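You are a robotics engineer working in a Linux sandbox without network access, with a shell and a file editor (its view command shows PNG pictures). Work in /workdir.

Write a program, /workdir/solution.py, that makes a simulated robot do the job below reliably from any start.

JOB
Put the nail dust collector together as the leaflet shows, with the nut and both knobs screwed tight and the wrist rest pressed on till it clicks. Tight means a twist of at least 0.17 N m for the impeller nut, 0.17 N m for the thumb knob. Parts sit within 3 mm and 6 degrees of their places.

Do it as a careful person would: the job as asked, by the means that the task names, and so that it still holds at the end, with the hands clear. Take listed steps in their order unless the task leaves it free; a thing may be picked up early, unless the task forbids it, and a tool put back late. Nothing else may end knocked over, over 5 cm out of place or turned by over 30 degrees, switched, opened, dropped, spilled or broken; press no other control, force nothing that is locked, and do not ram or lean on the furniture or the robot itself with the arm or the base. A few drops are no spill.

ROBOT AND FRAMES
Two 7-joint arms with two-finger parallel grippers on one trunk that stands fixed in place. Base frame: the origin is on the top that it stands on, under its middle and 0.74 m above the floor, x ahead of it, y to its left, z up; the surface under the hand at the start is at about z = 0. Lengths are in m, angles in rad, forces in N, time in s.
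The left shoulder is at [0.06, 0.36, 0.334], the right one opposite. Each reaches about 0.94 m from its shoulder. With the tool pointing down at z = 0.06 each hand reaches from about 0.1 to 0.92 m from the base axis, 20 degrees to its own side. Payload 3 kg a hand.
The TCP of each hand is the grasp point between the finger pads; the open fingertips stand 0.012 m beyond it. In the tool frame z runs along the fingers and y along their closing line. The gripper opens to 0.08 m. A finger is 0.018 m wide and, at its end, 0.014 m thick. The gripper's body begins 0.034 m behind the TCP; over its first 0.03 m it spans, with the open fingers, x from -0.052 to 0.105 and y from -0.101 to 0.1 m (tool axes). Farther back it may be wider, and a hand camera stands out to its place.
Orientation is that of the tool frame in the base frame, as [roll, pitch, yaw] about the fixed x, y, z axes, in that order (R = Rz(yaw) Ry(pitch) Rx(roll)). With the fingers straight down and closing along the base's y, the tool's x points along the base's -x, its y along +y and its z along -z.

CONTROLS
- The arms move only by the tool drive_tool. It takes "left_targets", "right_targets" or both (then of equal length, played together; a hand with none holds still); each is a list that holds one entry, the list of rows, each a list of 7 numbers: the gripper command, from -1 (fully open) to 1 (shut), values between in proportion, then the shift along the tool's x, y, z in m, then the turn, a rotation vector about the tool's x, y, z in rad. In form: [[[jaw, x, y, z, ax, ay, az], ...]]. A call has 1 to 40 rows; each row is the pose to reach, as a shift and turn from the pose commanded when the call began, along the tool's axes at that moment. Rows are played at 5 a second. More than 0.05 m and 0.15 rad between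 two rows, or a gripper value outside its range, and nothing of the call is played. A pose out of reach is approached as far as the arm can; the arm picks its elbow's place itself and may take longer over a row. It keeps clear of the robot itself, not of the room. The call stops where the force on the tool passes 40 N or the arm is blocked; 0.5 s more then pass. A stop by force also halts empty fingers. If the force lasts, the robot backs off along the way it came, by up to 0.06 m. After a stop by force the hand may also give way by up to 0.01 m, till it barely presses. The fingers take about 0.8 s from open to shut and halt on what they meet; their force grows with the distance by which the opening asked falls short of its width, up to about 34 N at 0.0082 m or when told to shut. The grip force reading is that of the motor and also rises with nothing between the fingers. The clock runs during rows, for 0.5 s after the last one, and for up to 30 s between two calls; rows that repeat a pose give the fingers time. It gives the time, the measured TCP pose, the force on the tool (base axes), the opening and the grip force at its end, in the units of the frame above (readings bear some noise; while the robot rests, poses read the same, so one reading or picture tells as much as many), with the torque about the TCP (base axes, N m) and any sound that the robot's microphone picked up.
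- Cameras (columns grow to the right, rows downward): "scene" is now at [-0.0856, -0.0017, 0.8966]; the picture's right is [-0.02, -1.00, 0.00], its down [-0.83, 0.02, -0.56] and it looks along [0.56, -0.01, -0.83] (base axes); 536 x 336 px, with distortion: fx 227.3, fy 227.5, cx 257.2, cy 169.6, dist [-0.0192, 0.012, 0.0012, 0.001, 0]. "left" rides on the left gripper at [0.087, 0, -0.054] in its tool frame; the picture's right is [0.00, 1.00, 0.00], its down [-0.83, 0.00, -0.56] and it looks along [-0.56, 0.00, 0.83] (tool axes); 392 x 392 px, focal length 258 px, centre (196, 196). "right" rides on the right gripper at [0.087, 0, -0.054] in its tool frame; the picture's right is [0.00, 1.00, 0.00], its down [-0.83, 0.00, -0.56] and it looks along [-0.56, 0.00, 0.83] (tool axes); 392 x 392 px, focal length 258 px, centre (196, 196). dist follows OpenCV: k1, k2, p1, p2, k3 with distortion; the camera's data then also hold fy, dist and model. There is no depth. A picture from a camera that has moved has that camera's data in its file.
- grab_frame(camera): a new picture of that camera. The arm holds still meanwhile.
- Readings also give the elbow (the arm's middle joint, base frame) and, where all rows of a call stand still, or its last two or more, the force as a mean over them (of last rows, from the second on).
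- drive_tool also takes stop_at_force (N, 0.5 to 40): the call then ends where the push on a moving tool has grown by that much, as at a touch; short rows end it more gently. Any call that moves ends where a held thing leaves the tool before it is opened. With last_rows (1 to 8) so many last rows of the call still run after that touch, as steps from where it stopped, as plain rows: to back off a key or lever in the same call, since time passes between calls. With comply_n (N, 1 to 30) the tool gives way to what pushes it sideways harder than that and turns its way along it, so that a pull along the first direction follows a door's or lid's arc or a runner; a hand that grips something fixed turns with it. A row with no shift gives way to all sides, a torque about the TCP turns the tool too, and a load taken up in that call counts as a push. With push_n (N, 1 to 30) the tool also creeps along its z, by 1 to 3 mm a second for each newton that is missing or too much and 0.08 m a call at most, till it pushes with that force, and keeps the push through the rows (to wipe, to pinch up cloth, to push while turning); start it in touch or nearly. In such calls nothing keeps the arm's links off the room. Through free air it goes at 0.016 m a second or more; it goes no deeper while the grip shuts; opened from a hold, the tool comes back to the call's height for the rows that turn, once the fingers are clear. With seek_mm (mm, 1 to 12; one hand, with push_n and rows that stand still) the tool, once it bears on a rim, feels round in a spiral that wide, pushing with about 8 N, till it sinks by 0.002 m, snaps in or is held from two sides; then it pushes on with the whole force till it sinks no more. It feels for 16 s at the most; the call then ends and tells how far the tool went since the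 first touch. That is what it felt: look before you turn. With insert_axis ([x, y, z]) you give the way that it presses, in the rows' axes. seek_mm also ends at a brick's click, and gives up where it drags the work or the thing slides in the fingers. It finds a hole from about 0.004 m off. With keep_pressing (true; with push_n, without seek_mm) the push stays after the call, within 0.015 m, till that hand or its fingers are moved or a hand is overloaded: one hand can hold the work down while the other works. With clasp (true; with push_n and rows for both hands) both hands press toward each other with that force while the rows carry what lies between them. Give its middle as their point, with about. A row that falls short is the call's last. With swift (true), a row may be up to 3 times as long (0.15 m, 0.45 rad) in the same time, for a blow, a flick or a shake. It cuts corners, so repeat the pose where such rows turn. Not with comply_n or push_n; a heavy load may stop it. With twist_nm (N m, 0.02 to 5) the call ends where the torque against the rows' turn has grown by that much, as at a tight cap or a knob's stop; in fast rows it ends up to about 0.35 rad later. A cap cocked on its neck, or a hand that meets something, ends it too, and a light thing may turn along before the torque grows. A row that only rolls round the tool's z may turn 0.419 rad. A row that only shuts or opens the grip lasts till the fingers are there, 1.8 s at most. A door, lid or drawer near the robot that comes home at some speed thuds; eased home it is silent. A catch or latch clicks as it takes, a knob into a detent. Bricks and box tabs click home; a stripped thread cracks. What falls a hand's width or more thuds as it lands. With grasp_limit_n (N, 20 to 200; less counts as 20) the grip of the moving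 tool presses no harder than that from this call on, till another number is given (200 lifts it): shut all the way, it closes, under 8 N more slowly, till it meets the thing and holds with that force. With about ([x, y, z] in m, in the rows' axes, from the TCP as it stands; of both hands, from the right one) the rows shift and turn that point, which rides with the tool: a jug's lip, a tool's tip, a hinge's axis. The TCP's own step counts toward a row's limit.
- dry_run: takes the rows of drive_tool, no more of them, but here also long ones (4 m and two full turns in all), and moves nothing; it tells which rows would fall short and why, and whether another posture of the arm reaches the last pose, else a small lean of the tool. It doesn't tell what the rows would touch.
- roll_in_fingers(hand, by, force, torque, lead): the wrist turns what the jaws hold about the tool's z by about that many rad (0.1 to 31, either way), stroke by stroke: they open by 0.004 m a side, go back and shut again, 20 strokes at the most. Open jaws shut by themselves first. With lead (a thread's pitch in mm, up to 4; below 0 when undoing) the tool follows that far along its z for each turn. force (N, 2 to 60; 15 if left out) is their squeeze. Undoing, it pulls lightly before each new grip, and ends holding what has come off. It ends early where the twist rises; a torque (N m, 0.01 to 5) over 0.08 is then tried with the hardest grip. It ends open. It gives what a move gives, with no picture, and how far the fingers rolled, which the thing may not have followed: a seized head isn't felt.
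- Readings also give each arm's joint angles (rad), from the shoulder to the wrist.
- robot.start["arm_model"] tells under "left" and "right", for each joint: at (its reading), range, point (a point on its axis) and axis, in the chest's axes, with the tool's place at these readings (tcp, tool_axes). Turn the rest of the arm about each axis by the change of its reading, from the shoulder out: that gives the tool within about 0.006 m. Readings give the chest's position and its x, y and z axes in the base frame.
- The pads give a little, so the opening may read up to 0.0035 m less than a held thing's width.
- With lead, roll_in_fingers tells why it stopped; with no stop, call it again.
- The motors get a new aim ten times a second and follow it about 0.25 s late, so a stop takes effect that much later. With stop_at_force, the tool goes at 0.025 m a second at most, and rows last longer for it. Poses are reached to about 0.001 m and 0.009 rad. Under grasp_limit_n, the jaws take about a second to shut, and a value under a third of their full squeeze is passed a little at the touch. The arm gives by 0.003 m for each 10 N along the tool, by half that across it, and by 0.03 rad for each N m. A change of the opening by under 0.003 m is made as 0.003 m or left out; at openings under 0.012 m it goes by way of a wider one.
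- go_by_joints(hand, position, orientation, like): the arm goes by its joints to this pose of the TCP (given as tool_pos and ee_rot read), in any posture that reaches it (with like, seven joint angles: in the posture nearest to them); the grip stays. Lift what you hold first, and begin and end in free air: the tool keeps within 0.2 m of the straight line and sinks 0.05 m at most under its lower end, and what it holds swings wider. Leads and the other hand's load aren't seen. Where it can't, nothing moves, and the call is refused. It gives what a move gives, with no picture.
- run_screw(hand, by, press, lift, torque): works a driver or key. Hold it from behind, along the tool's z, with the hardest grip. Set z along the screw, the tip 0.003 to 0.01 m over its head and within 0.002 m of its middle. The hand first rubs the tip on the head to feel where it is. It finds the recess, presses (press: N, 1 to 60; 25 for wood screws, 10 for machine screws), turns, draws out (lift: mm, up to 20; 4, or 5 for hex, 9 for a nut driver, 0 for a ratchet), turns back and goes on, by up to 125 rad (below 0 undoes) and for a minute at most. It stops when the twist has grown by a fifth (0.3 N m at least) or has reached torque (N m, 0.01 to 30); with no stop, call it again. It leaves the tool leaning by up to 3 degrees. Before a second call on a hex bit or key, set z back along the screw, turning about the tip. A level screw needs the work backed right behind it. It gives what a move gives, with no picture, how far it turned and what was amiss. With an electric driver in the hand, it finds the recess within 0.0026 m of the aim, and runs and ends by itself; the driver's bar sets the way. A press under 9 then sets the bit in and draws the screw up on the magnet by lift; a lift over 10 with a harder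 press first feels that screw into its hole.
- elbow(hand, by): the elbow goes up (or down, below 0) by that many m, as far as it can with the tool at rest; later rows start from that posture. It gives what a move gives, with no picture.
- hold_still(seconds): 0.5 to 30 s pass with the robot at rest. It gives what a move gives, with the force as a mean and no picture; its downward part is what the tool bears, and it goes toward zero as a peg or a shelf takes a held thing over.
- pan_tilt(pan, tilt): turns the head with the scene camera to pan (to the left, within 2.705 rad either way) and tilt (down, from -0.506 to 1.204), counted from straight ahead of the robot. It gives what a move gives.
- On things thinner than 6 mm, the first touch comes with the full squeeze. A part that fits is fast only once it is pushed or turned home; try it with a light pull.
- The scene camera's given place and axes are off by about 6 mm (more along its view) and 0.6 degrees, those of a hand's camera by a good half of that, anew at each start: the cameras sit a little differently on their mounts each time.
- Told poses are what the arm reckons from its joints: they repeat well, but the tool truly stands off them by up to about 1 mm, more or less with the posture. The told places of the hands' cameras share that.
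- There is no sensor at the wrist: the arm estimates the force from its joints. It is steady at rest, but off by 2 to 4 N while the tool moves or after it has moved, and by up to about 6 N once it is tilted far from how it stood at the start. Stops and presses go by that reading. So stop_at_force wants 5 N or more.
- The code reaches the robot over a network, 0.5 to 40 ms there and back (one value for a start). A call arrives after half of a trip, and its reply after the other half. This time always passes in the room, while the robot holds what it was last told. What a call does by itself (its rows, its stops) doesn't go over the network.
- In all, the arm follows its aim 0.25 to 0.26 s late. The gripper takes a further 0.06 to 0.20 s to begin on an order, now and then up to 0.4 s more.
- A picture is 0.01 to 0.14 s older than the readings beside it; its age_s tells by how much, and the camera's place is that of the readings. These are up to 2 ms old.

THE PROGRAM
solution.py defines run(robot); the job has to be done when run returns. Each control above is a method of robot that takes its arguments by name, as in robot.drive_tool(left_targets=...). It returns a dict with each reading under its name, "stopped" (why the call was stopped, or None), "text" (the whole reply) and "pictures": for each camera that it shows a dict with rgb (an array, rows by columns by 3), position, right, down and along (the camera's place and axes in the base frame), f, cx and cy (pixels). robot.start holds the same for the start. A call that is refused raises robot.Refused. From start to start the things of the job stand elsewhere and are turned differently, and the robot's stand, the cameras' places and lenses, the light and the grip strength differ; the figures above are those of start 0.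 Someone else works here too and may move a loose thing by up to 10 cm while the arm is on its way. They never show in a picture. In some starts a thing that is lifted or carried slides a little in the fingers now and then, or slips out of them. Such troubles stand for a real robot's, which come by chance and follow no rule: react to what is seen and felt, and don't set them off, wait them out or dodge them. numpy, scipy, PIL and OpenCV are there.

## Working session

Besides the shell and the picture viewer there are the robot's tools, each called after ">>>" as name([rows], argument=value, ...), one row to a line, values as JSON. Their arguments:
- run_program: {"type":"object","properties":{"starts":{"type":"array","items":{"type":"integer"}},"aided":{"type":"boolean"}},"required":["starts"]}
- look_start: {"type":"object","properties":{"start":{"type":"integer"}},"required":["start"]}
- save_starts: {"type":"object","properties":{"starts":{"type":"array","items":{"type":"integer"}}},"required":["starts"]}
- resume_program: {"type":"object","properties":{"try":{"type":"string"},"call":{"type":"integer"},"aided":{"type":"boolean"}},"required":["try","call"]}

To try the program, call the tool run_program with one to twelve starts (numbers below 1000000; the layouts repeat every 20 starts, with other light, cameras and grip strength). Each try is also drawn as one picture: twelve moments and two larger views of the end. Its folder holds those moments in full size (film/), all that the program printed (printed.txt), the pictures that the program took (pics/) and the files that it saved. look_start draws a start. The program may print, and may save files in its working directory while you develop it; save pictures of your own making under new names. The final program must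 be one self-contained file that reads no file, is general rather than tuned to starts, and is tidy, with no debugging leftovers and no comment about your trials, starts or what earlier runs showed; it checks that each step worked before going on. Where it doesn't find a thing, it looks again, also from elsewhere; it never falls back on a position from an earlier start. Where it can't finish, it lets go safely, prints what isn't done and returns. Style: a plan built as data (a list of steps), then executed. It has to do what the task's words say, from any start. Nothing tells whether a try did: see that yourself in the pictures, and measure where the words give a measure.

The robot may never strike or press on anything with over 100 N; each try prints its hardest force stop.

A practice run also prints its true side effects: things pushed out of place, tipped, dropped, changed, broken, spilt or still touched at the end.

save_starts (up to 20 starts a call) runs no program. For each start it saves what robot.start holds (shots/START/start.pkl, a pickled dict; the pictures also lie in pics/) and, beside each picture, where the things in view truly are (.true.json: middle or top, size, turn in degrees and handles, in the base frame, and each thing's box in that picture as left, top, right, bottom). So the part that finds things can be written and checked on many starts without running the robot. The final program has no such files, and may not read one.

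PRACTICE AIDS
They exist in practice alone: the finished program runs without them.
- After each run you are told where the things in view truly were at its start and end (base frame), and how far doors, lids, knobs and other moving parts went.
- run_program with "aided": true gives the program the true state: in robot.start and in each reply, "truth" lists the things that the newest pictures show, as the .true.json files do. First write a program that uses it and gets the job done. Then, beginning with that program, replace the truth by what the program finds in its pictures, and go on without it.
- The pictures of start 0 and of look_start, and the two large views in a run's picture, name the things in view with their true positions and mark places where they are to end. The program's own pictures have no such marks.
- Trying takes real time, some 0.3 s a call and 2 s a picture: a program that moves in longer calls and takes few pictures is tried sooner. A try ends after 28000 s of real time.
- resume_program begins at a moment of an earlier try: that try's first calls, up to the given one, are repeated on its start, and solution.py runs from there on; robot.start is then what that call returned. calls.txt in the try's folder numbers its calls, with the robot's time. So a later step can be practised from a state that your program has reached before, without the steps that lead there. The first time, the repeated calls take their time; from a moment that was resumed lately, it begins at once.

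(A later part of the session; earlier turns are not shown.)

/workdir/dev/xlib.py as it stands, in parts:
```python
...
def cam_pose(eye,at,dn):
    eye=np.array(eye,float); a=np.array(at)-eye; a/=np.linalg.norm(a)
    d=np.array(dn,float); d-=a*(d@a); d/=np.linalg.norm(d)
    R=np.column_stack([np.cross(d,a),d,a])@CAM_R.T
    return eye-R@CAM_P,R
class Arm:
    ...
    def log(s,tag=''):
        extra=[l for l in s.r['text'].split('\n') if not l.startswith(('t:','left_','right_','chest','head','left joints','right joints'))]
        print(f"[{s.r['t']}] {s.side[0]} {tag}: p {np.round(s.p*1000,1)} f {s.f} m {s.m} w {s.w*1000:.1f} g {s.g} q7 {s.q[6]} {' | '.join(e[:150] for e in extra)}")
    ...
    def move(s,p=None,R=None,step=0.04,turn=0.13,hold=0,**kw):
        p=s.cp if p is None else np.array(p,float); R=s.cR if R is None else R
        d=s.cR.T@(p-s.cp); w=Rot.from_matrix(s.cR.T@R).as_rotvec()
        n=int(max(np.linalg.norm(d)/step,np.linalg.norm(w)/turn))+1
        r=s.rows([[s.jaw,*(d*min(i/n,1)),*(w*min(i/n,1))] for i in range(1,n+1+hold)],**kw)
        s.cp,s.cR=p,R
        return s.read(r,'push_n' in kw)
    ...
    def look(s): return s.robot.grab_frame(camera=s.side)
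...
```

```bash
cd /workdir; ls; ls dev runs; cat dev/geo.py; cat dev/xlib.py
```

```text
dev
pics
runs
shots
solution.py
start0
dev:
geo.py
m1.py
m2.py
mont.py
x1.py
x2.py
x3.py
x4.py
xlib.py

runs:
002_start1
003_start0
004_start0
005_start0
006_start0
007_start0
008_start0
009_start0
010_start0
011_start0
"""Prototype: measure the parts by fitting edge models with free dimensions."""
import numpy as np, cv2, json
from scipy.spatial.transform import Rotation as Rot
from scipy import ndimage
def rot(v): return Rot.from_rotvec(v).as_matrix()
def ring(z,w,h,r,at=(0,0),n=7):
    a=np.linspace(0,np.pi/2,n); pts=[]
    r=min(r,w/2-1e-5,h/2-1e-5)
    for k,(sx,sy) in enumerate(((1,1),(-1,1),(-1,-1),(1,-1))):
        b=a+k*np.pi/2
        pts.append(np.column_stack([at[0]+sx*(w/2-r)+r*np.cos(b),at[1]+sy*(h/2-r)+r*np.sin(b),np.full(n,z)]))
    return np.vstack(pts)
def circle(z,d,at=(0,0),n=36):
    b=np.arange(n)*2*np.pi/n
    return np.column_stack([at[0]+d/2*np.cos(b),at[1]+d/2*np.sin(b),np.full(n,z)])
def box(z,w,h,at=(0,0)):
    return np.array([[at[0]+sx*w/2,at[1]+sy*h/2,z] for sx,sy in ((1,1),(-1,1),(-1,-1),(1,-1))])
class Model:
    def __init__(s,solids,marks=()):
        E=[];s.planes=[]
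        up=np.array([0,0,1.])
        for k,rings in enumerate(solids):
            V=np.array(rings); W=np.roll(V,-1,1)
            N=np.cross(W[:-1]-V[:-1],V[1:]-V[:-1]); N/=np.linalg.norm(N,axis=2,keepdims=True)+1e-15
            n=V.shape[1]
            A=np.concatenate([np.tile(-up,(1,n,1)),N,np.tile(up,(1,n,1))])
            for i in range(len(V)):
                for j in range(n): E.append((V[i,j],W[i,j],A[i,j],A[i+1,j],k,A[i,j]@A[i+1,j]<0.5 and i>0))
            for i in range(len(V)-1):
                for j in range(n): E.append((V[i,j],V[i+1,j],N[i,j-1],N[i,j],k,False))
            nn=np.vstack([N.reshape(-1,3),-up,up]); pp=np.vstack([V[:-1].reshape(-1,3),V[0,:1],V[-1,:1]])
            s.planes.append((nn,(nn*pp).sum(1)))
        for m in marks:
            for j in range(len(m)): E.append((m[j],m[(j+1)%len(m)],up,up,-1,True))
        s.a,s.b,s.n1,s.n2,s.owner,s.crease=[np.array(x) for x in zip(*E)]
    def samples(s,eye,step):
        f1=((eye-s.a)*s.n1).sum(1)>0; f2=((eye-s.a)*s.n2).sum(1)>0
        idx=np.flatnonzero((f1!=f2)|(f1&f2&s.crease))
        L=np.linalg.norm(s.b[idx]-s.a[idx],axis=1); cum=np.concatenate([[0],np.cumsum(L)])
        u=np.arange(step/2,cum[-1],step); k=np.searchsorted(cum,u)-1
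        e=idx[k]; t=(u-cum[k])/L[k]
        P=s.at(e,t); keep=np.ones(len(e),bool)
        for k,(nn,dd) in enumerate(s.planes):
            num=dd-0.0003-P@nn.T; den=(eye-P)@nn.T
            with np.errstate(divide='ignore',invalid='ignore'): q=num/den
            lo=np.where(den<0,q,0).max(1); hi=np.where(den>0,q,1).min(1)
            keep&=~((lo<hi)&(s.owner[e]!=k)&(s.owner[e]>=0))
        return e[keep],t[keep]
    def at(s,e,t): return s.a[e]+t[:,None]*(s.b[e]-s.a[e])
class View:
        j=json.load(open(path+'.json')); s.bgr=cv2.imread(path+'.png'); s.img=cv2.GaussianBlur(s.bgr.astype(np.float32),(0,0),0.6)
        s.R=Rot.from_matrix(np.column_stack([j['right'],j['down'],j['along']])).as_matrix(); s.p=np.array(j['position']); s.f=j['f']; s.name=path
        s.mask=np.ones((392,392),np.uint8)
        for poly in ([(0,325),(50,266),(108,266),(110,345),(40,392),(0,392)],[(392,325),(345,266),(290,266),(290,345),(350,392),(392,392)]): cv2.fillPoly(s.mask,[np.array(poly)],0)
    def cam(s,c): return s.p+s.R@c[:3], s.R@rot(c[3:6])
    def proj(s,X,c):
        p,R=s.cam(c); Y=(X-p)@R
        return Y[:,:2]/Y[:,2:]*s.f*(1+c[6])+195.5
def search(v,uv,n,L):
    o=np.arange(-L-1,L+1.01,0.5); tg=np.column_stack([-n[:,1],n[:,0]])
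    prof=0
    for a in (-1,0,1):
        q=(uv[:,None]+o[None,:,None]*n[:,None]+a*tg[:,None]).astype(np.float32)
        prof=prof+cv2.remap(v.img,q[...,0],q[...,1],cv2.INTER_CUBIC)/3
    g=np.linalg.norm(prof[:,2:]-prof[:,:-2],axis=2); o=o[1:-1]
    pk=(g[:,1:-1]>=g[:,2:])&(g[:,1:-1]>g[:,:-2])
    sc=np.where(pk,g[:,1:-1],0)*np.exp(-0.5*(o[1:-1]/(0.6*L))**2); k=sc.argmax(1)+1; r=np.arange(len(k))
    a,b,c=g[r,k-1],g[r,k],g[r,k+1]
    d=o[k]+0.25*(a-c)/np.minimum(a-2*b+c,-1e-6)
    return d,np.where(sc.max(1)>0,b,0)
def fit(items,par,free,cam,camfree=True,ranges=(8,6,4,3,2,2,2),step=0.001):
    """items: list of (name,builder,views); par: dict; pose keys name_x,_y,_z,_yaw"""
    def place(name,par): return np.array([par[name+'_x'],par[name+'_y'],par[name+'_z']])/1000,rot([0,0,np.radians(par[name+'_yaw'])])
    cam=cam.copy()
    for L in ranges:
        obs=[]
        for name,build,views in items:
            m=build(par); t,R=place(name,par)
            for v in views:
                e,tt=m.samples((v.cam(cam)[0]-t)@R,step)
                uv=v.proj(m.at(e,tt)@R.T+t,cam); d=v.proj(m.b[e]@R.T+t,cam)-v.proj(m.a[e]@R.T+t,cam); d/=np.linalg.norm(d,axis=1,keepdims=True)+1e-9
                ok=(uv>5).all(1)&(uv<386).all(1); ok[ok]=v.mask[uv[ok,1].astype(int),uv[ok,0].astype(int)]>0
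                if ok.sum()==0: continue
                e,tt,uv,d=e[ok],tt[ok],uv[ok],d[ok]; n=np.column_stack([d[:,1],-d[:,0]])
                off,g=search(v,uv,n,L)
                obs.append((name,v,e,tt,uv+off[:,None]*n,n,np.minimum(g/15,1)))
        def res(par,cam):
            ms={name:build(par) for name,build,_ in items}; out=[]
            for name,v,e,tt,tgt,n,w in obs:
                t,R=place(name,par); out.append(((v.proj(ms[name].at(e,tt)@R.T+t,cam)-tgt)*n).sum(1))
            return np.concatenate(out)
        r0=res(par,cam); J=[]
        for k in free: q=dict(par); q[k]+=0.01; J.append((res(q,cam)-r0)/0.01)
        cs=np.array([1e-3]*3+[1e-3*2]*3+[1e-3])
        cf=[i for i in range(7) if (camfree is True or (camfree and i in camfree))]
        for i in cf: c=cam.copy(); c[i]+=0.01*cs[i]; J.append((res(par,c)-r0)/0.01)
        J=np.array(J).T; w0=np.concatenate([o[6] for o in obs]); dx=np.zeros(J.shape[1])
        for _ in range(6):
            r=r0+J@dx; w=w0/(1+(r/(0.2*L))**2)
            dx=np.linalg.solve(J.T@(J*w[:,None])+0.3*np.eye(len(dx)),-J.T@(w*r0))
        for k,d in zip(free,dx): par[k]+=d
        for i,d in zip(cf,dx[len(free):]): cam[i]+=d*cs[i]
    print('median res',np.median(np.abs(r)),'cam',np.round(cam*1000,2)); print({k:round(float(par[k]),2) for k in free})
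    return cam,place
def draw(items,par,cam,place,S=3,crop=None):
    out=[]
    for name,build,views in items:
        m=build(par); t,R=place(name,par)
        for v in views:
            im=cv2.resize(v.bgr,None,fx=S,fy=S,interpolation=cv2.INTER_CUBIC); im=(255*(im/255.)**0.7).astype(np.uint8)
            e,tt=m.samples((v.cam(cam)[0]-t)@R,0.001); uv=(v.proj(m.at(e,tt)@R.T+t,cam)+0.5)*S-0.5
            for q in uv:
                if np.abs(q).max()<5000: cv2.circle(im,(int(q[0]*16),int(q[1]*16)),12,(0,0,255),-1,cv2.LINE_AA,4)
            if crop: c=uv.mean(0).astype(int); h=crop*S//2; im=im[max(c[1]-h,0):c[1]+h,max(c[0]-h,0):c[0]+h]
            out.append(im)
    return out
import numpy as np
from scipy.spatial.transform import Rotation as Rot
np.set_printoptions(precision=4,suppress=True,linewidth=200)
CAM_P=np.array([0.087,0,-0.054])
CAM_R=Rot.from_matrix(np.array([[0,1,0],[-0.8268,0,-0.5625],[-0.5625,0,0.8268]]).T).as_matrix()
def rot(*v): return Rot.from_rotvec(np.ravel(v)).as_matrix()
def down(yaw): return rot(0,0,yaw)@np.diag([-1.,1,-1])
def cam_pose(eye,at,dn):
    eye=np.array(eye,float); a=np.array(at)-eye; a/=np.linalg.norm(a)
    d=np.array(dn,float); d-=a*(d@a); d/=np.linalg.norm(d)
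    R=np.column_stack([np.cross(d,a),d,a])@CAM_R.T
    return eye-R@CAM_P,R
class Arm:
    def __init__(s,robot,side):
        s.robot,s.side=robot,side; s.jaw=-1; s.read(robot.start,True)
        w=robot.start[side+'_gripper_width']; s.jaw=1 if robot.start[side+'_grip_force']>5 else float(np.clip(1-w/0.04,-1,1))
    def read(s,r,reset=False):
        h=s.side; s.r=r
        s.p=np.array(r[h+'_tool_pos']); s.R=Rot.from_euler('xyz',r[h+'_ee_rot']).as_matrix()
        s.f=np.array(r[h+'_ft_force']); s.m=np.array(r[h+'_moment']); s.w=r[h+'_gripper_width']; s.g=r[h+'_grip_force']; s.q=np.array(r[h+'_joint angles'])
        if reset or r['stopped']: s.cp,s.cR=s.p,s.R
        return r
    def log(s,tag=''):
        extra=[l for l in s.r['text'].split('\n') if not l.startswith(('t:','left_','right_','chest','head','left joints','right joints'))]
        print(f"[{s.r['t']}] {s.side[0]} {tag}: p {np.round(s.p*1000,1)} f {s.f} m {s.m} w {s.w*1000:.1f} g {s.g} q7 {s.q[6]} {' | '.join(e[:150] for e in extra)}")
    def rows(s,rows,**kw):
        return s.robot.drive_tool(**{s.side+'_targets':[[[float(x) for x in r] for r in rows]]},**kw)
    def move(s,p=None,R=None,step=0.04,turn=0.13,hold=0,**kw):
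        p=s.cp if p is None else np.array(p,float); R=s.cR if R is None else R
        d=s.cR.T@(p-s.cp); w=Rot.from_matrix(s.cR.T@R).as_rotvec()
        n=int(max(np.linalg.norm(d)/step,np.linalg.norm(w)/turn))+1
        r=s.rows([[s.jaw,*(d*min(i/n,1)),*(w*min(i/n,1))] for i in range(1,n+1+hold)],**kw)
        s.cp,s.cR=p,R
        return s.read(r,'push_n' in kw)
    def exact(s,p,R):
        p=np.array(p); s.move(p,R,hold=1)
        for _ in range(3):
            e=p-s.p
            if np.linalg.norm(e[:2])<0.00035: break
            s.move(s.cp+0.6*e,hold=1)
    def by(s,d,**kw): return s.move(s.cp+np.array(d),**kw)
    def grip(s,width,**kw):
        s.jaw=float(np.clip(1-width/0.04,-1,1)); return s.read(s.rows([[s.jaw,0,0,0,0,0,0]],**kw))
    def joints(s,p,R,**kw):
        r=s.robot.go_by_joints(hand=s.side,position=[float(x) for x in p],orientation=list(Rot.from_matrix(R).as_euler('xyz')),**kw)
        s.cp,s.cR=np.array(p,float),R
        return s.read(r)
    def look(s): return s.robot.grab_frame(camera=s.side)
    def roll(s,**kw):
        r=s.read(s.robot.roll_in_fingers(hand=s.side,**kw),True); s.jaw=float(np.clip(1-s.w/0.04,-1,1)); return r
def truth(robot):
    r=robot.grab_frame(camera='scene')
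    for t in r['truth']:
        if 'board' not in t['name'] and 'leaflet' not in t['name']: print('    T',t['name'],t['centre'],t['yaw'],t['tilt'],t['foot_top_z'])
rad=np.radians
```

```bash
cd /workdir; cat dev/m1.py; cat dev/m2.py; cat dev/x3.py; cat dev/x4.py; cat dev/mont.py
```

```text
import sys; sys.path.insert(0,'dev')
from geo import *
from mont import mont
P='runs/005_start0/pics/'
V=lambda *n:[View(P+k+'_right') for k in n]
par=dict(H_x=515,H_y=-75.6,H_z=0,H_yaw=86,w=184,l=190,cy=-20,r=14,top=57,ch=2,pw=118,pf=52,wd=104,md=38,mz=20,px=50,py=-95,ps=8,pz=68,sx=80,sd=6,sz=75,shz=48)
def housing(p):
    p={k:v/1000 for k,v in p.items()}; c=(0,p['cy'])
    body=[ring(0.004,p['w'],p['l'],p['r'],c),ring(p['top']-p['ch'],p['w'],p['l'],p['r'],c),ring(p['top'],p['w']-2*p['ch'],p['l']-2*p['ch'],p['r']-p['ch'],c)]
    pegs=[[box(p['top'],p['ps'],p['ps'],(s*p['px'],p['py'])),box(p['pz'],p['ps'],p['ps'],(s*p['px'],p['py']))] for s in (1,-1)]
    studs=[[circle(p['top'],p['sd'],(s*p['sx'],0),16),circle(p['sz'],p['sd'],(s*p['sx'],0),16)] for s in (1,-1)]
    return Model([body]+pegs+studs,[ring(p['top'],p['pw'],p['pw'],0.003),circle(p['pf'],p['wd'],n=64),circle(p['mz'],p['md']),circle(p['shz'],p['sd'],n=16)])
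items=[('H',housing,V('005','009','014','020','025','030')+[View('runs/003_start0/pics/020_right')])]
cam=np.zeros(7)
cam,place=fit(items,par,['H_x','H_y','H_yaw','top','cy'],cam,camfree=range(6),ranges=(10,8,6,4))
cam,place=fit(items,par,[k for k in par if k not in ('H_z','w','l')],cam,camfree=range(6))
mont(draw(items,par,cam,place,2)[:6],'pics/a.png',3,0.85)
import sys; sys.path.insert(0,'dev')
from geo import *
from mont import mont
P='runs/005_start0/pics/'
V=lambda *n:[View(P+k+'_right') for k in n]
VL=lambda *n:[View(P+k+'_left') for k in n]
par=dict(H_x=513.2,H_y=-75.3,H_z=0,H_yaw=86.1,w=184,l=190,cy=-22,r=14.5,top=60,sh=58,pw=116,pwz=58,pf=54,wd=104,md=40,mz=16,px=50,py=-94,ps=8,pz=68,sx=77.5,sd=5,sz=75,shz=47,bz=4,
 I_x=518,I_y=-349,I_z=6,I_yaw=0,idz=2,ihd=28,ibd=7,
 K_x=401,K_y=-216,K_z=0,K_yaw=0,L_x=427,L_y=-367,L_z=6,L_yaw=0,kd=24.5,kh=13,nd=14,kb=6,
 N_x=620,N_y=-211,N_z=0,N_yaw=0,nutd=24.5,nuth=15,
 W_x=621,W_y=-418,W_z=6,W_yaw=-73,wr=14,wz=16,wi=5,
 F_x=454,F_y=323,F_z=6,F_yaw=-50,fz=16,fi=106,tl=36,tw=5,
 G_x=637,G_y=274,G_z=6,G_yaw=89,gz=16,gl=54,gw=17,ew=20,ez=3,hx=77.5,hd=7,gr=5,gx=127)
mm=lambda p:{k:v/1000 for k,v in p.items()}
def housing(p):
    p=mm(p); c=(0,p['cy'])
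    body=[ring(p['bz'],p['w'],p['l'],p['r'],c),ring(p['sh'],p['w'],p['l'],p['r'],c),ring(p['top'],p['w']-0.004,p['l']-0.004,p['r']-0.002,c)]
    pegs=[[box(p['top'],p['ps'],p['ps'],(s*p['px'],p['py'])),box(p['pz'],p['ps'],p['ps'],(s*p['px'],p['py']))] for s in (1,-1)]
    studs=[[circle(p['top'],p['sd'],(s*p['sx'],0),16),circle(p['sz'],p['sd'],(s*p['sx'],0),16)] for s in (1,-1)]
    return Model([body]+pegs+studs,[ring(p['pwz'],p['pw'],p['pw'],0.003),circle(p['pf'],p['wd'],n=64),circle(p['mz'],p['md']),circle(p['shz'],p['sd'],n=16)])
def imp(p):
    p=mm(p); return Model([[circle(0,.092,n=64),circle(p['idz'],.092,n=64)],[circle(p['idz'],p['ihd']),circle(.02,p['ihd'])]],[circle(.02,p['ibd'])])
def knobU(p):
    p=mm(p); return Model([[circle(0,p['kd']),circle(p['kh'],p['kd'])],[circle(p['kh'],p['nd']),circle(.027,p['nd'])]],[circle(.027,p['kb'])])
def knob(p):
    p=mm(p); return Model([[circle(.027-p['kh'],p['kd']),circle(.027,p['kd'])],[circle(0,p['nd']),circle(.027-p['kh'],p['nd'])]])
def nut(p):
    p=mm(p); return Model([[circle(0,p['nutd']),circle(p['nuth'],p['nutd'])]])
def rest(p):
    p=mm(p); return Model([[ring(0,.15,.034,p['wr']),ring(p['wz'],.15,.034,p['wr']),ring(.022,.15-2*p['wi'],.034-2*p['wi'],p['wr']-p['wi'])]])
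def filt(p):
    p=mm(p); return Model([[ring(0,.114,.114,.003),ring(p['fz'],.114,.114,.003)],[box(p['fz'],p['tl'],p['tw']),box(.029,p['tl'],p['tw'])]],[box(p['fz'],p['fi'],p['fi'])])
def grille(p):
    p=mm(p); return Model([[ring(0,p['gx'],.127,p['gr']),ring(p['gz'],p['gx'],.127,p['gr'])],[ring(p['gz'],p['gl'],p['gw'],.003),ring(.03,p['gl'],p['gw'],.003)],[ring(0,.178,p['ew'],.004),ring(p['ez'],.178,p['ew'],.004)]],[circle(p['ez'],p['hd'],(s*p['hx'],0)) for s in (1,-1)])
items=[('H',housing,V('005','009','014','020','025','030')+[View('runs/003_start0/pics/020_right')])]
cam=np.array([-4,.9,4.5,0,-2,-1.4,0])/1000
cam,place=fit(items,par,'H_x H_y H_z H_yaw cy r top sh pw pwz pf wd md mz px py ps pz sx sd shz bz'.split(),cam,camfree=range(6),ranges=(3,3,2,2,2,2))
items=[('I',imp,V('035','040')),('K',knobU,V('049','030')),('L',knob,V('054','040')),('N',nut,V('045','005')),('W',rest,V('059','064'))]
cam,place=fit(items,par,[k+s for k in 'IKLNW' for s in ('_x','_y')]+['W_yaw'],cam,camfree=False)
cam,place=fit(items,par,[k+s for k in 'IKLNW' for s in ('_x','_y','_z')]+'W_yaw idz ihd ibd kd kh nd kb nutd nuth wr wz wi'.split(),cam,camfree=False,ranges=(6,5,4,3,3,2,2))
a=draw(items[:1],par,cam,place,2,240)+draw(items[1:4],par,cam,place,6,80)+draw(items[4:],par,cam,place,2,300)
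items=[('F',filt,VL('069','074','078')),('G',grille,VL('084','089','093'))]
cam,place=fit(items,par,[k+s for k in 'FG' for s in ('_x','_y','_yaw')],np.zeros(7),camfree=range(6))
cam,place=fit(items,par,[k+s for k in 'FG' for s in ('_x','_y','_yaw')]+'fz fi tl tw gz gl gw ew ez hx hd gr gx'.split(),cam,camfree=range(6),ranges=(6,5,4,3,3,2,2))
mont(a+draw(items,par,cam,place,2,300),'pics/a.png',4,0.75)
H=np.array([0.5132,-0.0753,0]); HY=rad(86.08)
def hp(x,y,z): return H+rot(0,0,HY)@np.array([x,y,z])
def run(robot):
    robot.start=robot.hold_still(seconds=0.5)
    L,R=Arm(robot,'left'),Arm(robot,'right')
    R.exact(hp(0,0,0.054),R.R); R.log('start')
    R.roll(by=25,force=15,torque=0.25,lead=1.0); R.log('roll'); print(R.r['text']); R.look(); truth(robot)
    R.grip(0); R.log('grip')
    R0=R.cR
    for a in (0.03,0.06,0.09,0.12):
        R.move(R=R0@rot(0,0,a),hold=2); R.log('twist %.2f'%a); print('   turned',Rot.from_matrix(R0.T@R.R).as_rotvec())
        if abs(R.m[2])>0.3: break
    R.move(R=R0); R.log('back')
    R.grip(0.04); R.by((0,0,0.12)); R.look(); truth(robot)
    R.move((0.5,-0.35,0.25))
    p=np.array([0.454,0.3229,0]); G=down(rad(-50.5))
    L.grip(0.03); L.move(p+[0,0,0.12],G); L.exact(p+[0,0,0.055],G); L.look(); L.by((0,0,-0.03),step=0.002,stop_at_force=6); L.log('filter top')
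    L.by((0,0,0.0015)); L.grip(0); L.log('gripped'); L.look(); zg=L.p[2]-0.006
    G=down(HY-np.pi)
    L.by((0,0,0.12)); L.move(hp(0,0,0.15),G); L.exact(hp(0,0,0.066+zg),G); L.log('over'); L.look()
    L.by((0,0,-0.02),step=0.002,stop_at_force=6); L.log('down zg %.1f'%(zg*1000)); L.grip(0.03); L.by((0,0,0.1)); L.look(); truth(robot)
    p=np.array([0.6374,0.274,0]); G=down(rad(89.15-180))
    L.grip(0.035); L.move(p+[0,0,0.15],G); L.exact(p+[0,0,0.055],G); L.look(); L.by((0,0,-0.03),step=0.002,stop_at_force=6); L.log('grille top')
    L.by((0,0,0.0015)); L.grip(0); L.log('gripped'); L.look(); zg=L.p[2]-0.006
    G=down(HY-np.pi)
    L.by((0,0,0.12)); L.move(hp(0,0,0.15),G); L.exact(hp(0,0,0.085+zg),G); L.log('over'); L.look()
    L.by((0,0,-0.035),step=0.002,stop_at_force=6); L.log('down zg %.1f'%(zg*1000)); L.look()
    if L.p[2]>zg+0.063:
        L.read(L.rows([[1,0,0,0,0,0,0]]*2,push_n=8,seek_mm=4),True); L.log('seek')
    L.grip(0.035); L.by((0,0,0.1)); L.look(); truth(robot)
    L.move((0.5,0.3,0.25))
    p=np.array([0.427,-0.3668,0.0]); G=down(0)
    R.move(p+[0,0,0.15],G); R.exact(p+[0,0,0.053],G); R.look(); R.by((0,0,-0.02),step=0.01); R.log('at knob')
    R.grip(0); R.log('gripped'); R.look(); zg=R.p[2]-0.006
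    R.by((0,0,0.12)); R.move(hp(-0.0775,0,0.14),G); R.exact(hp(-0.0775,0,0.08+zg),G); R.log('over stud'); R.look()
    R.by((0,0,-0.02),step=0.002,stop_at_force=6); R.log('down; zg %.1f'%(1000*zg)); R.look()
    R.read(R.rows([[1,0,0,0,0,0,0]]*2,push_n=5,seek_mm=3),True); R.log('seek'); truth(robot)
    for k in range(3):
        R.roll(by=31,force=15,torque=0.25,lead=1.0); R.log('roll'); R.look(); truth(robot)
        if R.r['fingers rolled']<25: break
    R.by((0,0,0.08)); R.look()
    p=np.array([0.6216,-0.4178,0.028]); G=down(rad(-73))
    R.grip(0.05); R.move(p+[0,0,0.14],G); R.exact(p+[0,0,0.02],G); R.by((0,0,-0.02),step=0.01); R.grip(0); R.log('gripped'); R.look(); zg=R.p[2]-0.006
    G=down(HY)
    R.by((0,0,0.12)); R.move(hp(0,-0.094,0.15),G); R.exact(hp(0,-0.094,0.074+zg),G); R.log('over'); R.look()
    R.by((0,0,-0.02),step=0.002,stop_at_force=6); R.log('down zg %.1f'%(zg*1000)); R.look(); truth(robot)
    R.grip(0.045); R.by((0,0,0.03)); R.look(); truth(robot); R.grip(0)
    R.by((0,0,-0.03),step=0.002,stop_at_force=6); R.log('touch')
    for F in (8,12,16,20,25,30):
        R.read(R.rows([[1,0,0,0,0,0,0]]*8,push_n=F),True); R.log('push %d'%F)
    R.by((0,0,0.1)); R.grip(0.08); R.look(); truth(robot)
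H=np.array([0.5132,-0.0753,0]); HY=rad(86.08)
def hp(x,y,z): return H+rot(0,0,HY)@np.array([x,y,z])
def spin(R,a,dz=0,rate=0.41,**kw):
    n=int(np.ceil(abs(a)/rate)); q0=R.q[6]
    r=R.rows([[R.jaw,0,0,dz*i/n,0,0,a*i/n] for i in range(1,n+1)],**kw)
    R.cp,R.cR=R.cp+R.cR[:,2]*dz,R.cR@rot(0,0,a); R.read(r)
    return R.q[6]-q0
def run(robot):
    robot.start=robot.hold_still(seconds=0.5)
    L,R=Arm(robot,'left'),Arm(robot,'right')
    R.log('start')
    R.read(R.rows([[1,0,0,0,0,0,0]]*2,push_n=5,seek_mm=3),True); R.log('seek')
    R.move(R=down(0)); R.grip(0.032); R.log('open')
    tot=0
    for k in range(10):
        a=spin(R,-3.3-R.q[6]); R.log('back %.2f'%a)
        R.grip(0,grasp_limit_n=20); R.log('shut')
        try: a=spin(R,5.0,dz=0.0008,twist_nm=0.15)
        except robot.Refused as e:
            print(e); a=spin(R,5.0,twist_nm=0.15)
        tot+=a; R.log('turn %.2f tot %.2f'%(a,tot))
        if R.r['stopped'] and tot>20: break
        R.grip(0.032); R.log('open')
    truth(robot)
    R.grip(0.032); R.log('open'); spin(R,-1.0); R.grip(0,grasp_limit_n=200); R.log('shut')
    for k in range(16):
        spin(R,0.02 if k<8 else 0.06); R.log('step')
        if k%4==3: truth(robot)
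import sys,cv2,numpy as np
def mont(files,out,cols=3,scale=1.0):
    ims=[cv2.imread(f) if isinstance(f,str) else f for f in files]
    ims=[cv2.resize(i,None,fx=scale,fy=scale,interpolation=cv2.INTER_CUBIC if scale>1 else cv2.INTER_AREA) for i in ims]
    for i,f in zip(ims,files):
        if isinstance(f,str): cv2.putText(i,f.split('/')[-1][:-4],(3,13),0,0.45,(0,255,255),1)
    h=max(i.shape[0] for i in ims); w=max(i.shape[1] for i in ims)
    rows=(len(ims)+cols-1)//cols
    M=np.zeros((rows*h,cols*w,3),np.uint8)
    for k,i in enumerate(ims): M[k//cols*h:k//cols*h+i.shape[0],k%cols*w:k%cols*w+i.shape[1]]=i
    cv2.imwrite(out,M)
if __name__=='__main__':
    mont(sys.argv[4:],sys.argv[1],int(sys.argv[2]),float(sys.argv[3]))
```

```bash
cd /workdir; ls runs/005_start0/pics | grep png | tr '\n' ' '; P=runs/005_start0/pics; python3 dev/mont.py pics/a.png 4 1.0 $P/005_right.png $P/014_right.png $P/035_right.png $P/045_right.png $P/049_right.png $P/054_right.png $P/059_right.png $P/069_left.png $P/084_left.png shots/0/pics/000_right.png shots/0/pics/000_left.png $P/025_right.png; cat shots/0/pics/000_scene.true.json | head -c 3000
```

```text
000_left.png 000_right.png 000_scene.png 005_right.png 009_right.png 014_right.png 020_right.png 025_right.png 030_right.png 035_right.png 040_right.png 045_right.png 049_right.png 054_right.png 059_right.png 064_right.png 069_left.png 074_left.png 078_left.png 084_left.png 089_left.png 093_left.png {"time_s": 0.0, "things": [{"name": "collector housing", "centre": [0.535, -0.077, 0.038], "size": [0.184, 0.19, 0.075], "yaw": 86.0, "tilt": 0, "foot_top_z": [0.0, 0.075], "box": [250, 143, 292, 184]}, {"name": "fan impeller", "centre": [0.518, -0.349, 0.016], "size": [0.092, 0.092, 0.02], "yaw": -97.0, "tilt": 0, "foot_top_z": [0.006,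 0.026], "box": [318, 159, 338, 175]}, {"name": "pleated filter", "centre": [0.454, 0.323, 0.021], "size": [0.114, 0.114, 0.029], "yaw": -50.0, "tilt": 0, "foot_top_z": [0.006, 0.035], "box": [166, 166, 201, 198]}, {"name": "top grille", "centre": [0.637, 0.274, 0.021], "size": [0.178, 0.127, 0.03], "yaw": 89.0, "tilt": 0, "foot_top_z": [0.006, 0.036], "box": [181, 139, 217, 161]}, {"name": "impeller nut", "centre": [0.62, -0.211, 0.008], "size": [0.025, 0.025, 0.015], "yaw": -149.0, "tilt": 0, "foot_top_z": [0.0, 0.015], "box": [294, 149, 300, 154]}, {"name": "thumb knob", "centre": [0.401, -0.216, 0.014], "size": [0.025, 0.025, 0.027], "yaw": -3.0, "tilt": 180, "foot_top_z": [0.0, 0.027], "box": [300, 186, 306, 193]}, {"name": "thumb knob", "centre": [0.427, -0.367, 0.02], "size": [0.025, 0.025, 0.027], "yaw": -9.0, "tilt": 0, "foot_top_z": [0.006, 0.033], "box": [334, 179, 340, 185]}, {"name": "wrist rest", "centre": [0.621, -0.418, 0.017], "size": [0.15, 0.034, 0.022], "yaw": -73.0, "tilt": 0, "foot_top_z": [0.006, 0.028], "box": [324, 142, 353, 156]}, {"name": "impeller board", "centre": [0.541, -0.337, 0.003], "size": [0.2, 0.22, 0.006], "yaw": 78.0, "tilt": 0, "foot_top_z": [0.0, 0.006], "box": [302, 144, 346, 187]}, {"name": "dust collector leaflet", "centre": [0.238, -0.096, 0.133], "size": [0.42, 0.193, 0.265], "yaw": 86.0, "tilt": 0, "foot_top_z": [0.0, 0.265], "box": [217, 202, 358, 253]}, {"name": "filter board", "centre": [0.564, 0.275, 0.003], "size": [0.2, 0.29, 0.006], "yaw": 89.0, "tilt": 0, "foot_top_z": [0.0, 0.006], "box": [174, 140, 221, 190]}]}
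```

View /workdir/pics/a.png

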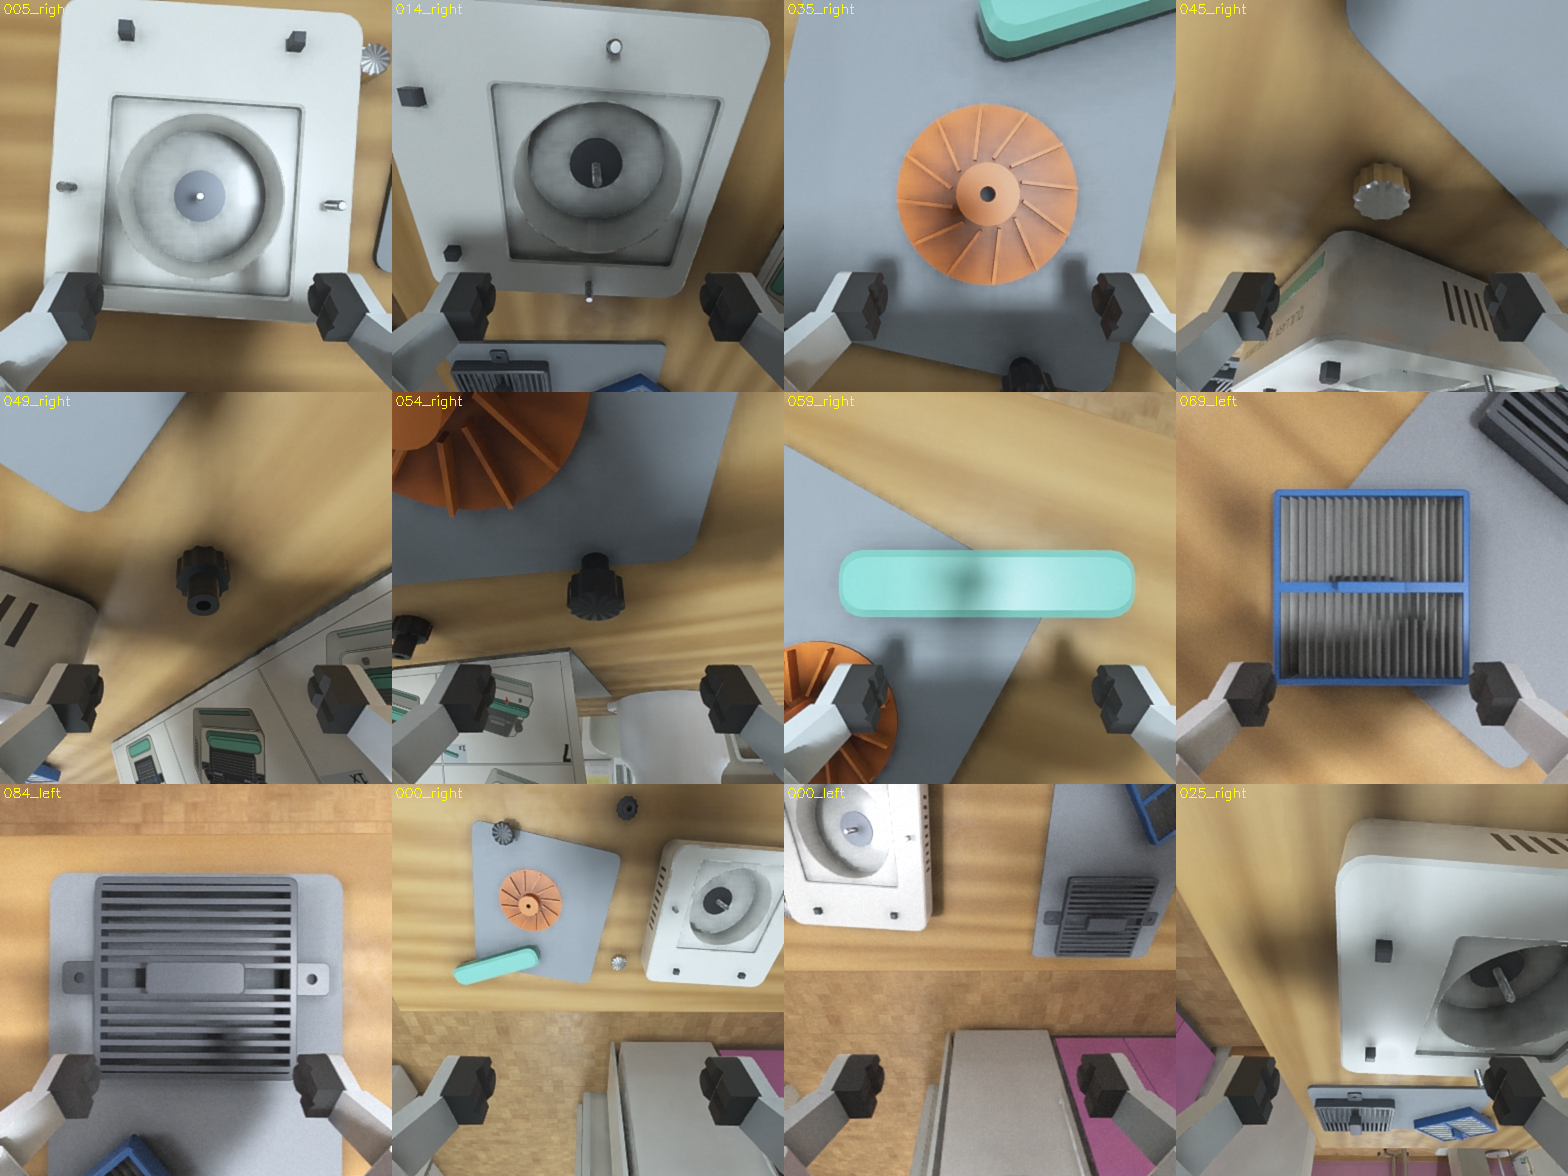

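View /workdir/start0/pics/000_scene.png

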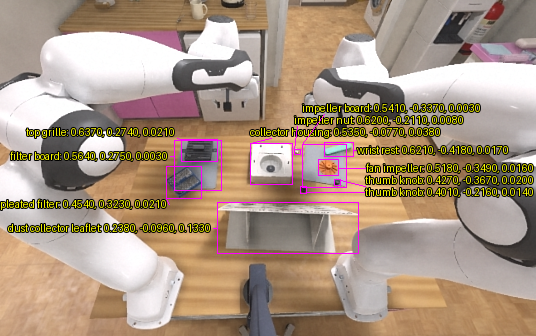

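```bash
cd /workdir; ls runs/005_start0/pics | head; cat > dev/x5.py <<'EOF'
import json
def run(robot):
    L,R=Arm(robot,'left'),Arm(robot,'right')
    out={}
    def shot(A,tag,eye,at,dn=(1,0,0)):
        A.move(*cam_pose(eye,at,dn),hold=1); A.log(tag); r=A.look(); out[tag]=r.get('truth')
    shot(L,'D',(0.50,0.28,0.43),(0.52,0.28,0))
    shot(R,'A',(0.50,-0.34,0.43),(0.52,-0.34,0))
    shot(R,'B',(0.52,-0.10,0.43),(0.50,-0.10,0))
    shot(R,'C',(0.62,-0.30,0.36),(0.48,-0.22,0),(-0.3,1,0))
    shot(R,'F',(0.40,-0.42,0.32),(0.50,-0.34,0),(1,0.6,0))
    shot(L,'E',(0.50,0.05,0.43),(0.52,0.0,0))
    out['scene']=robot.grab_frame(camera='scene').get('truth')
    json.dump(out,open('truth.json','w'))
EOF
cat dev/xlib.py dev/x5.py > solution.py
```

```text
000_left.json
000_left.png
000_right.json
000_right.png
000_scene.json
000_scene.png
005_right.json
005_right.png
009_right.json
009_right.png
```

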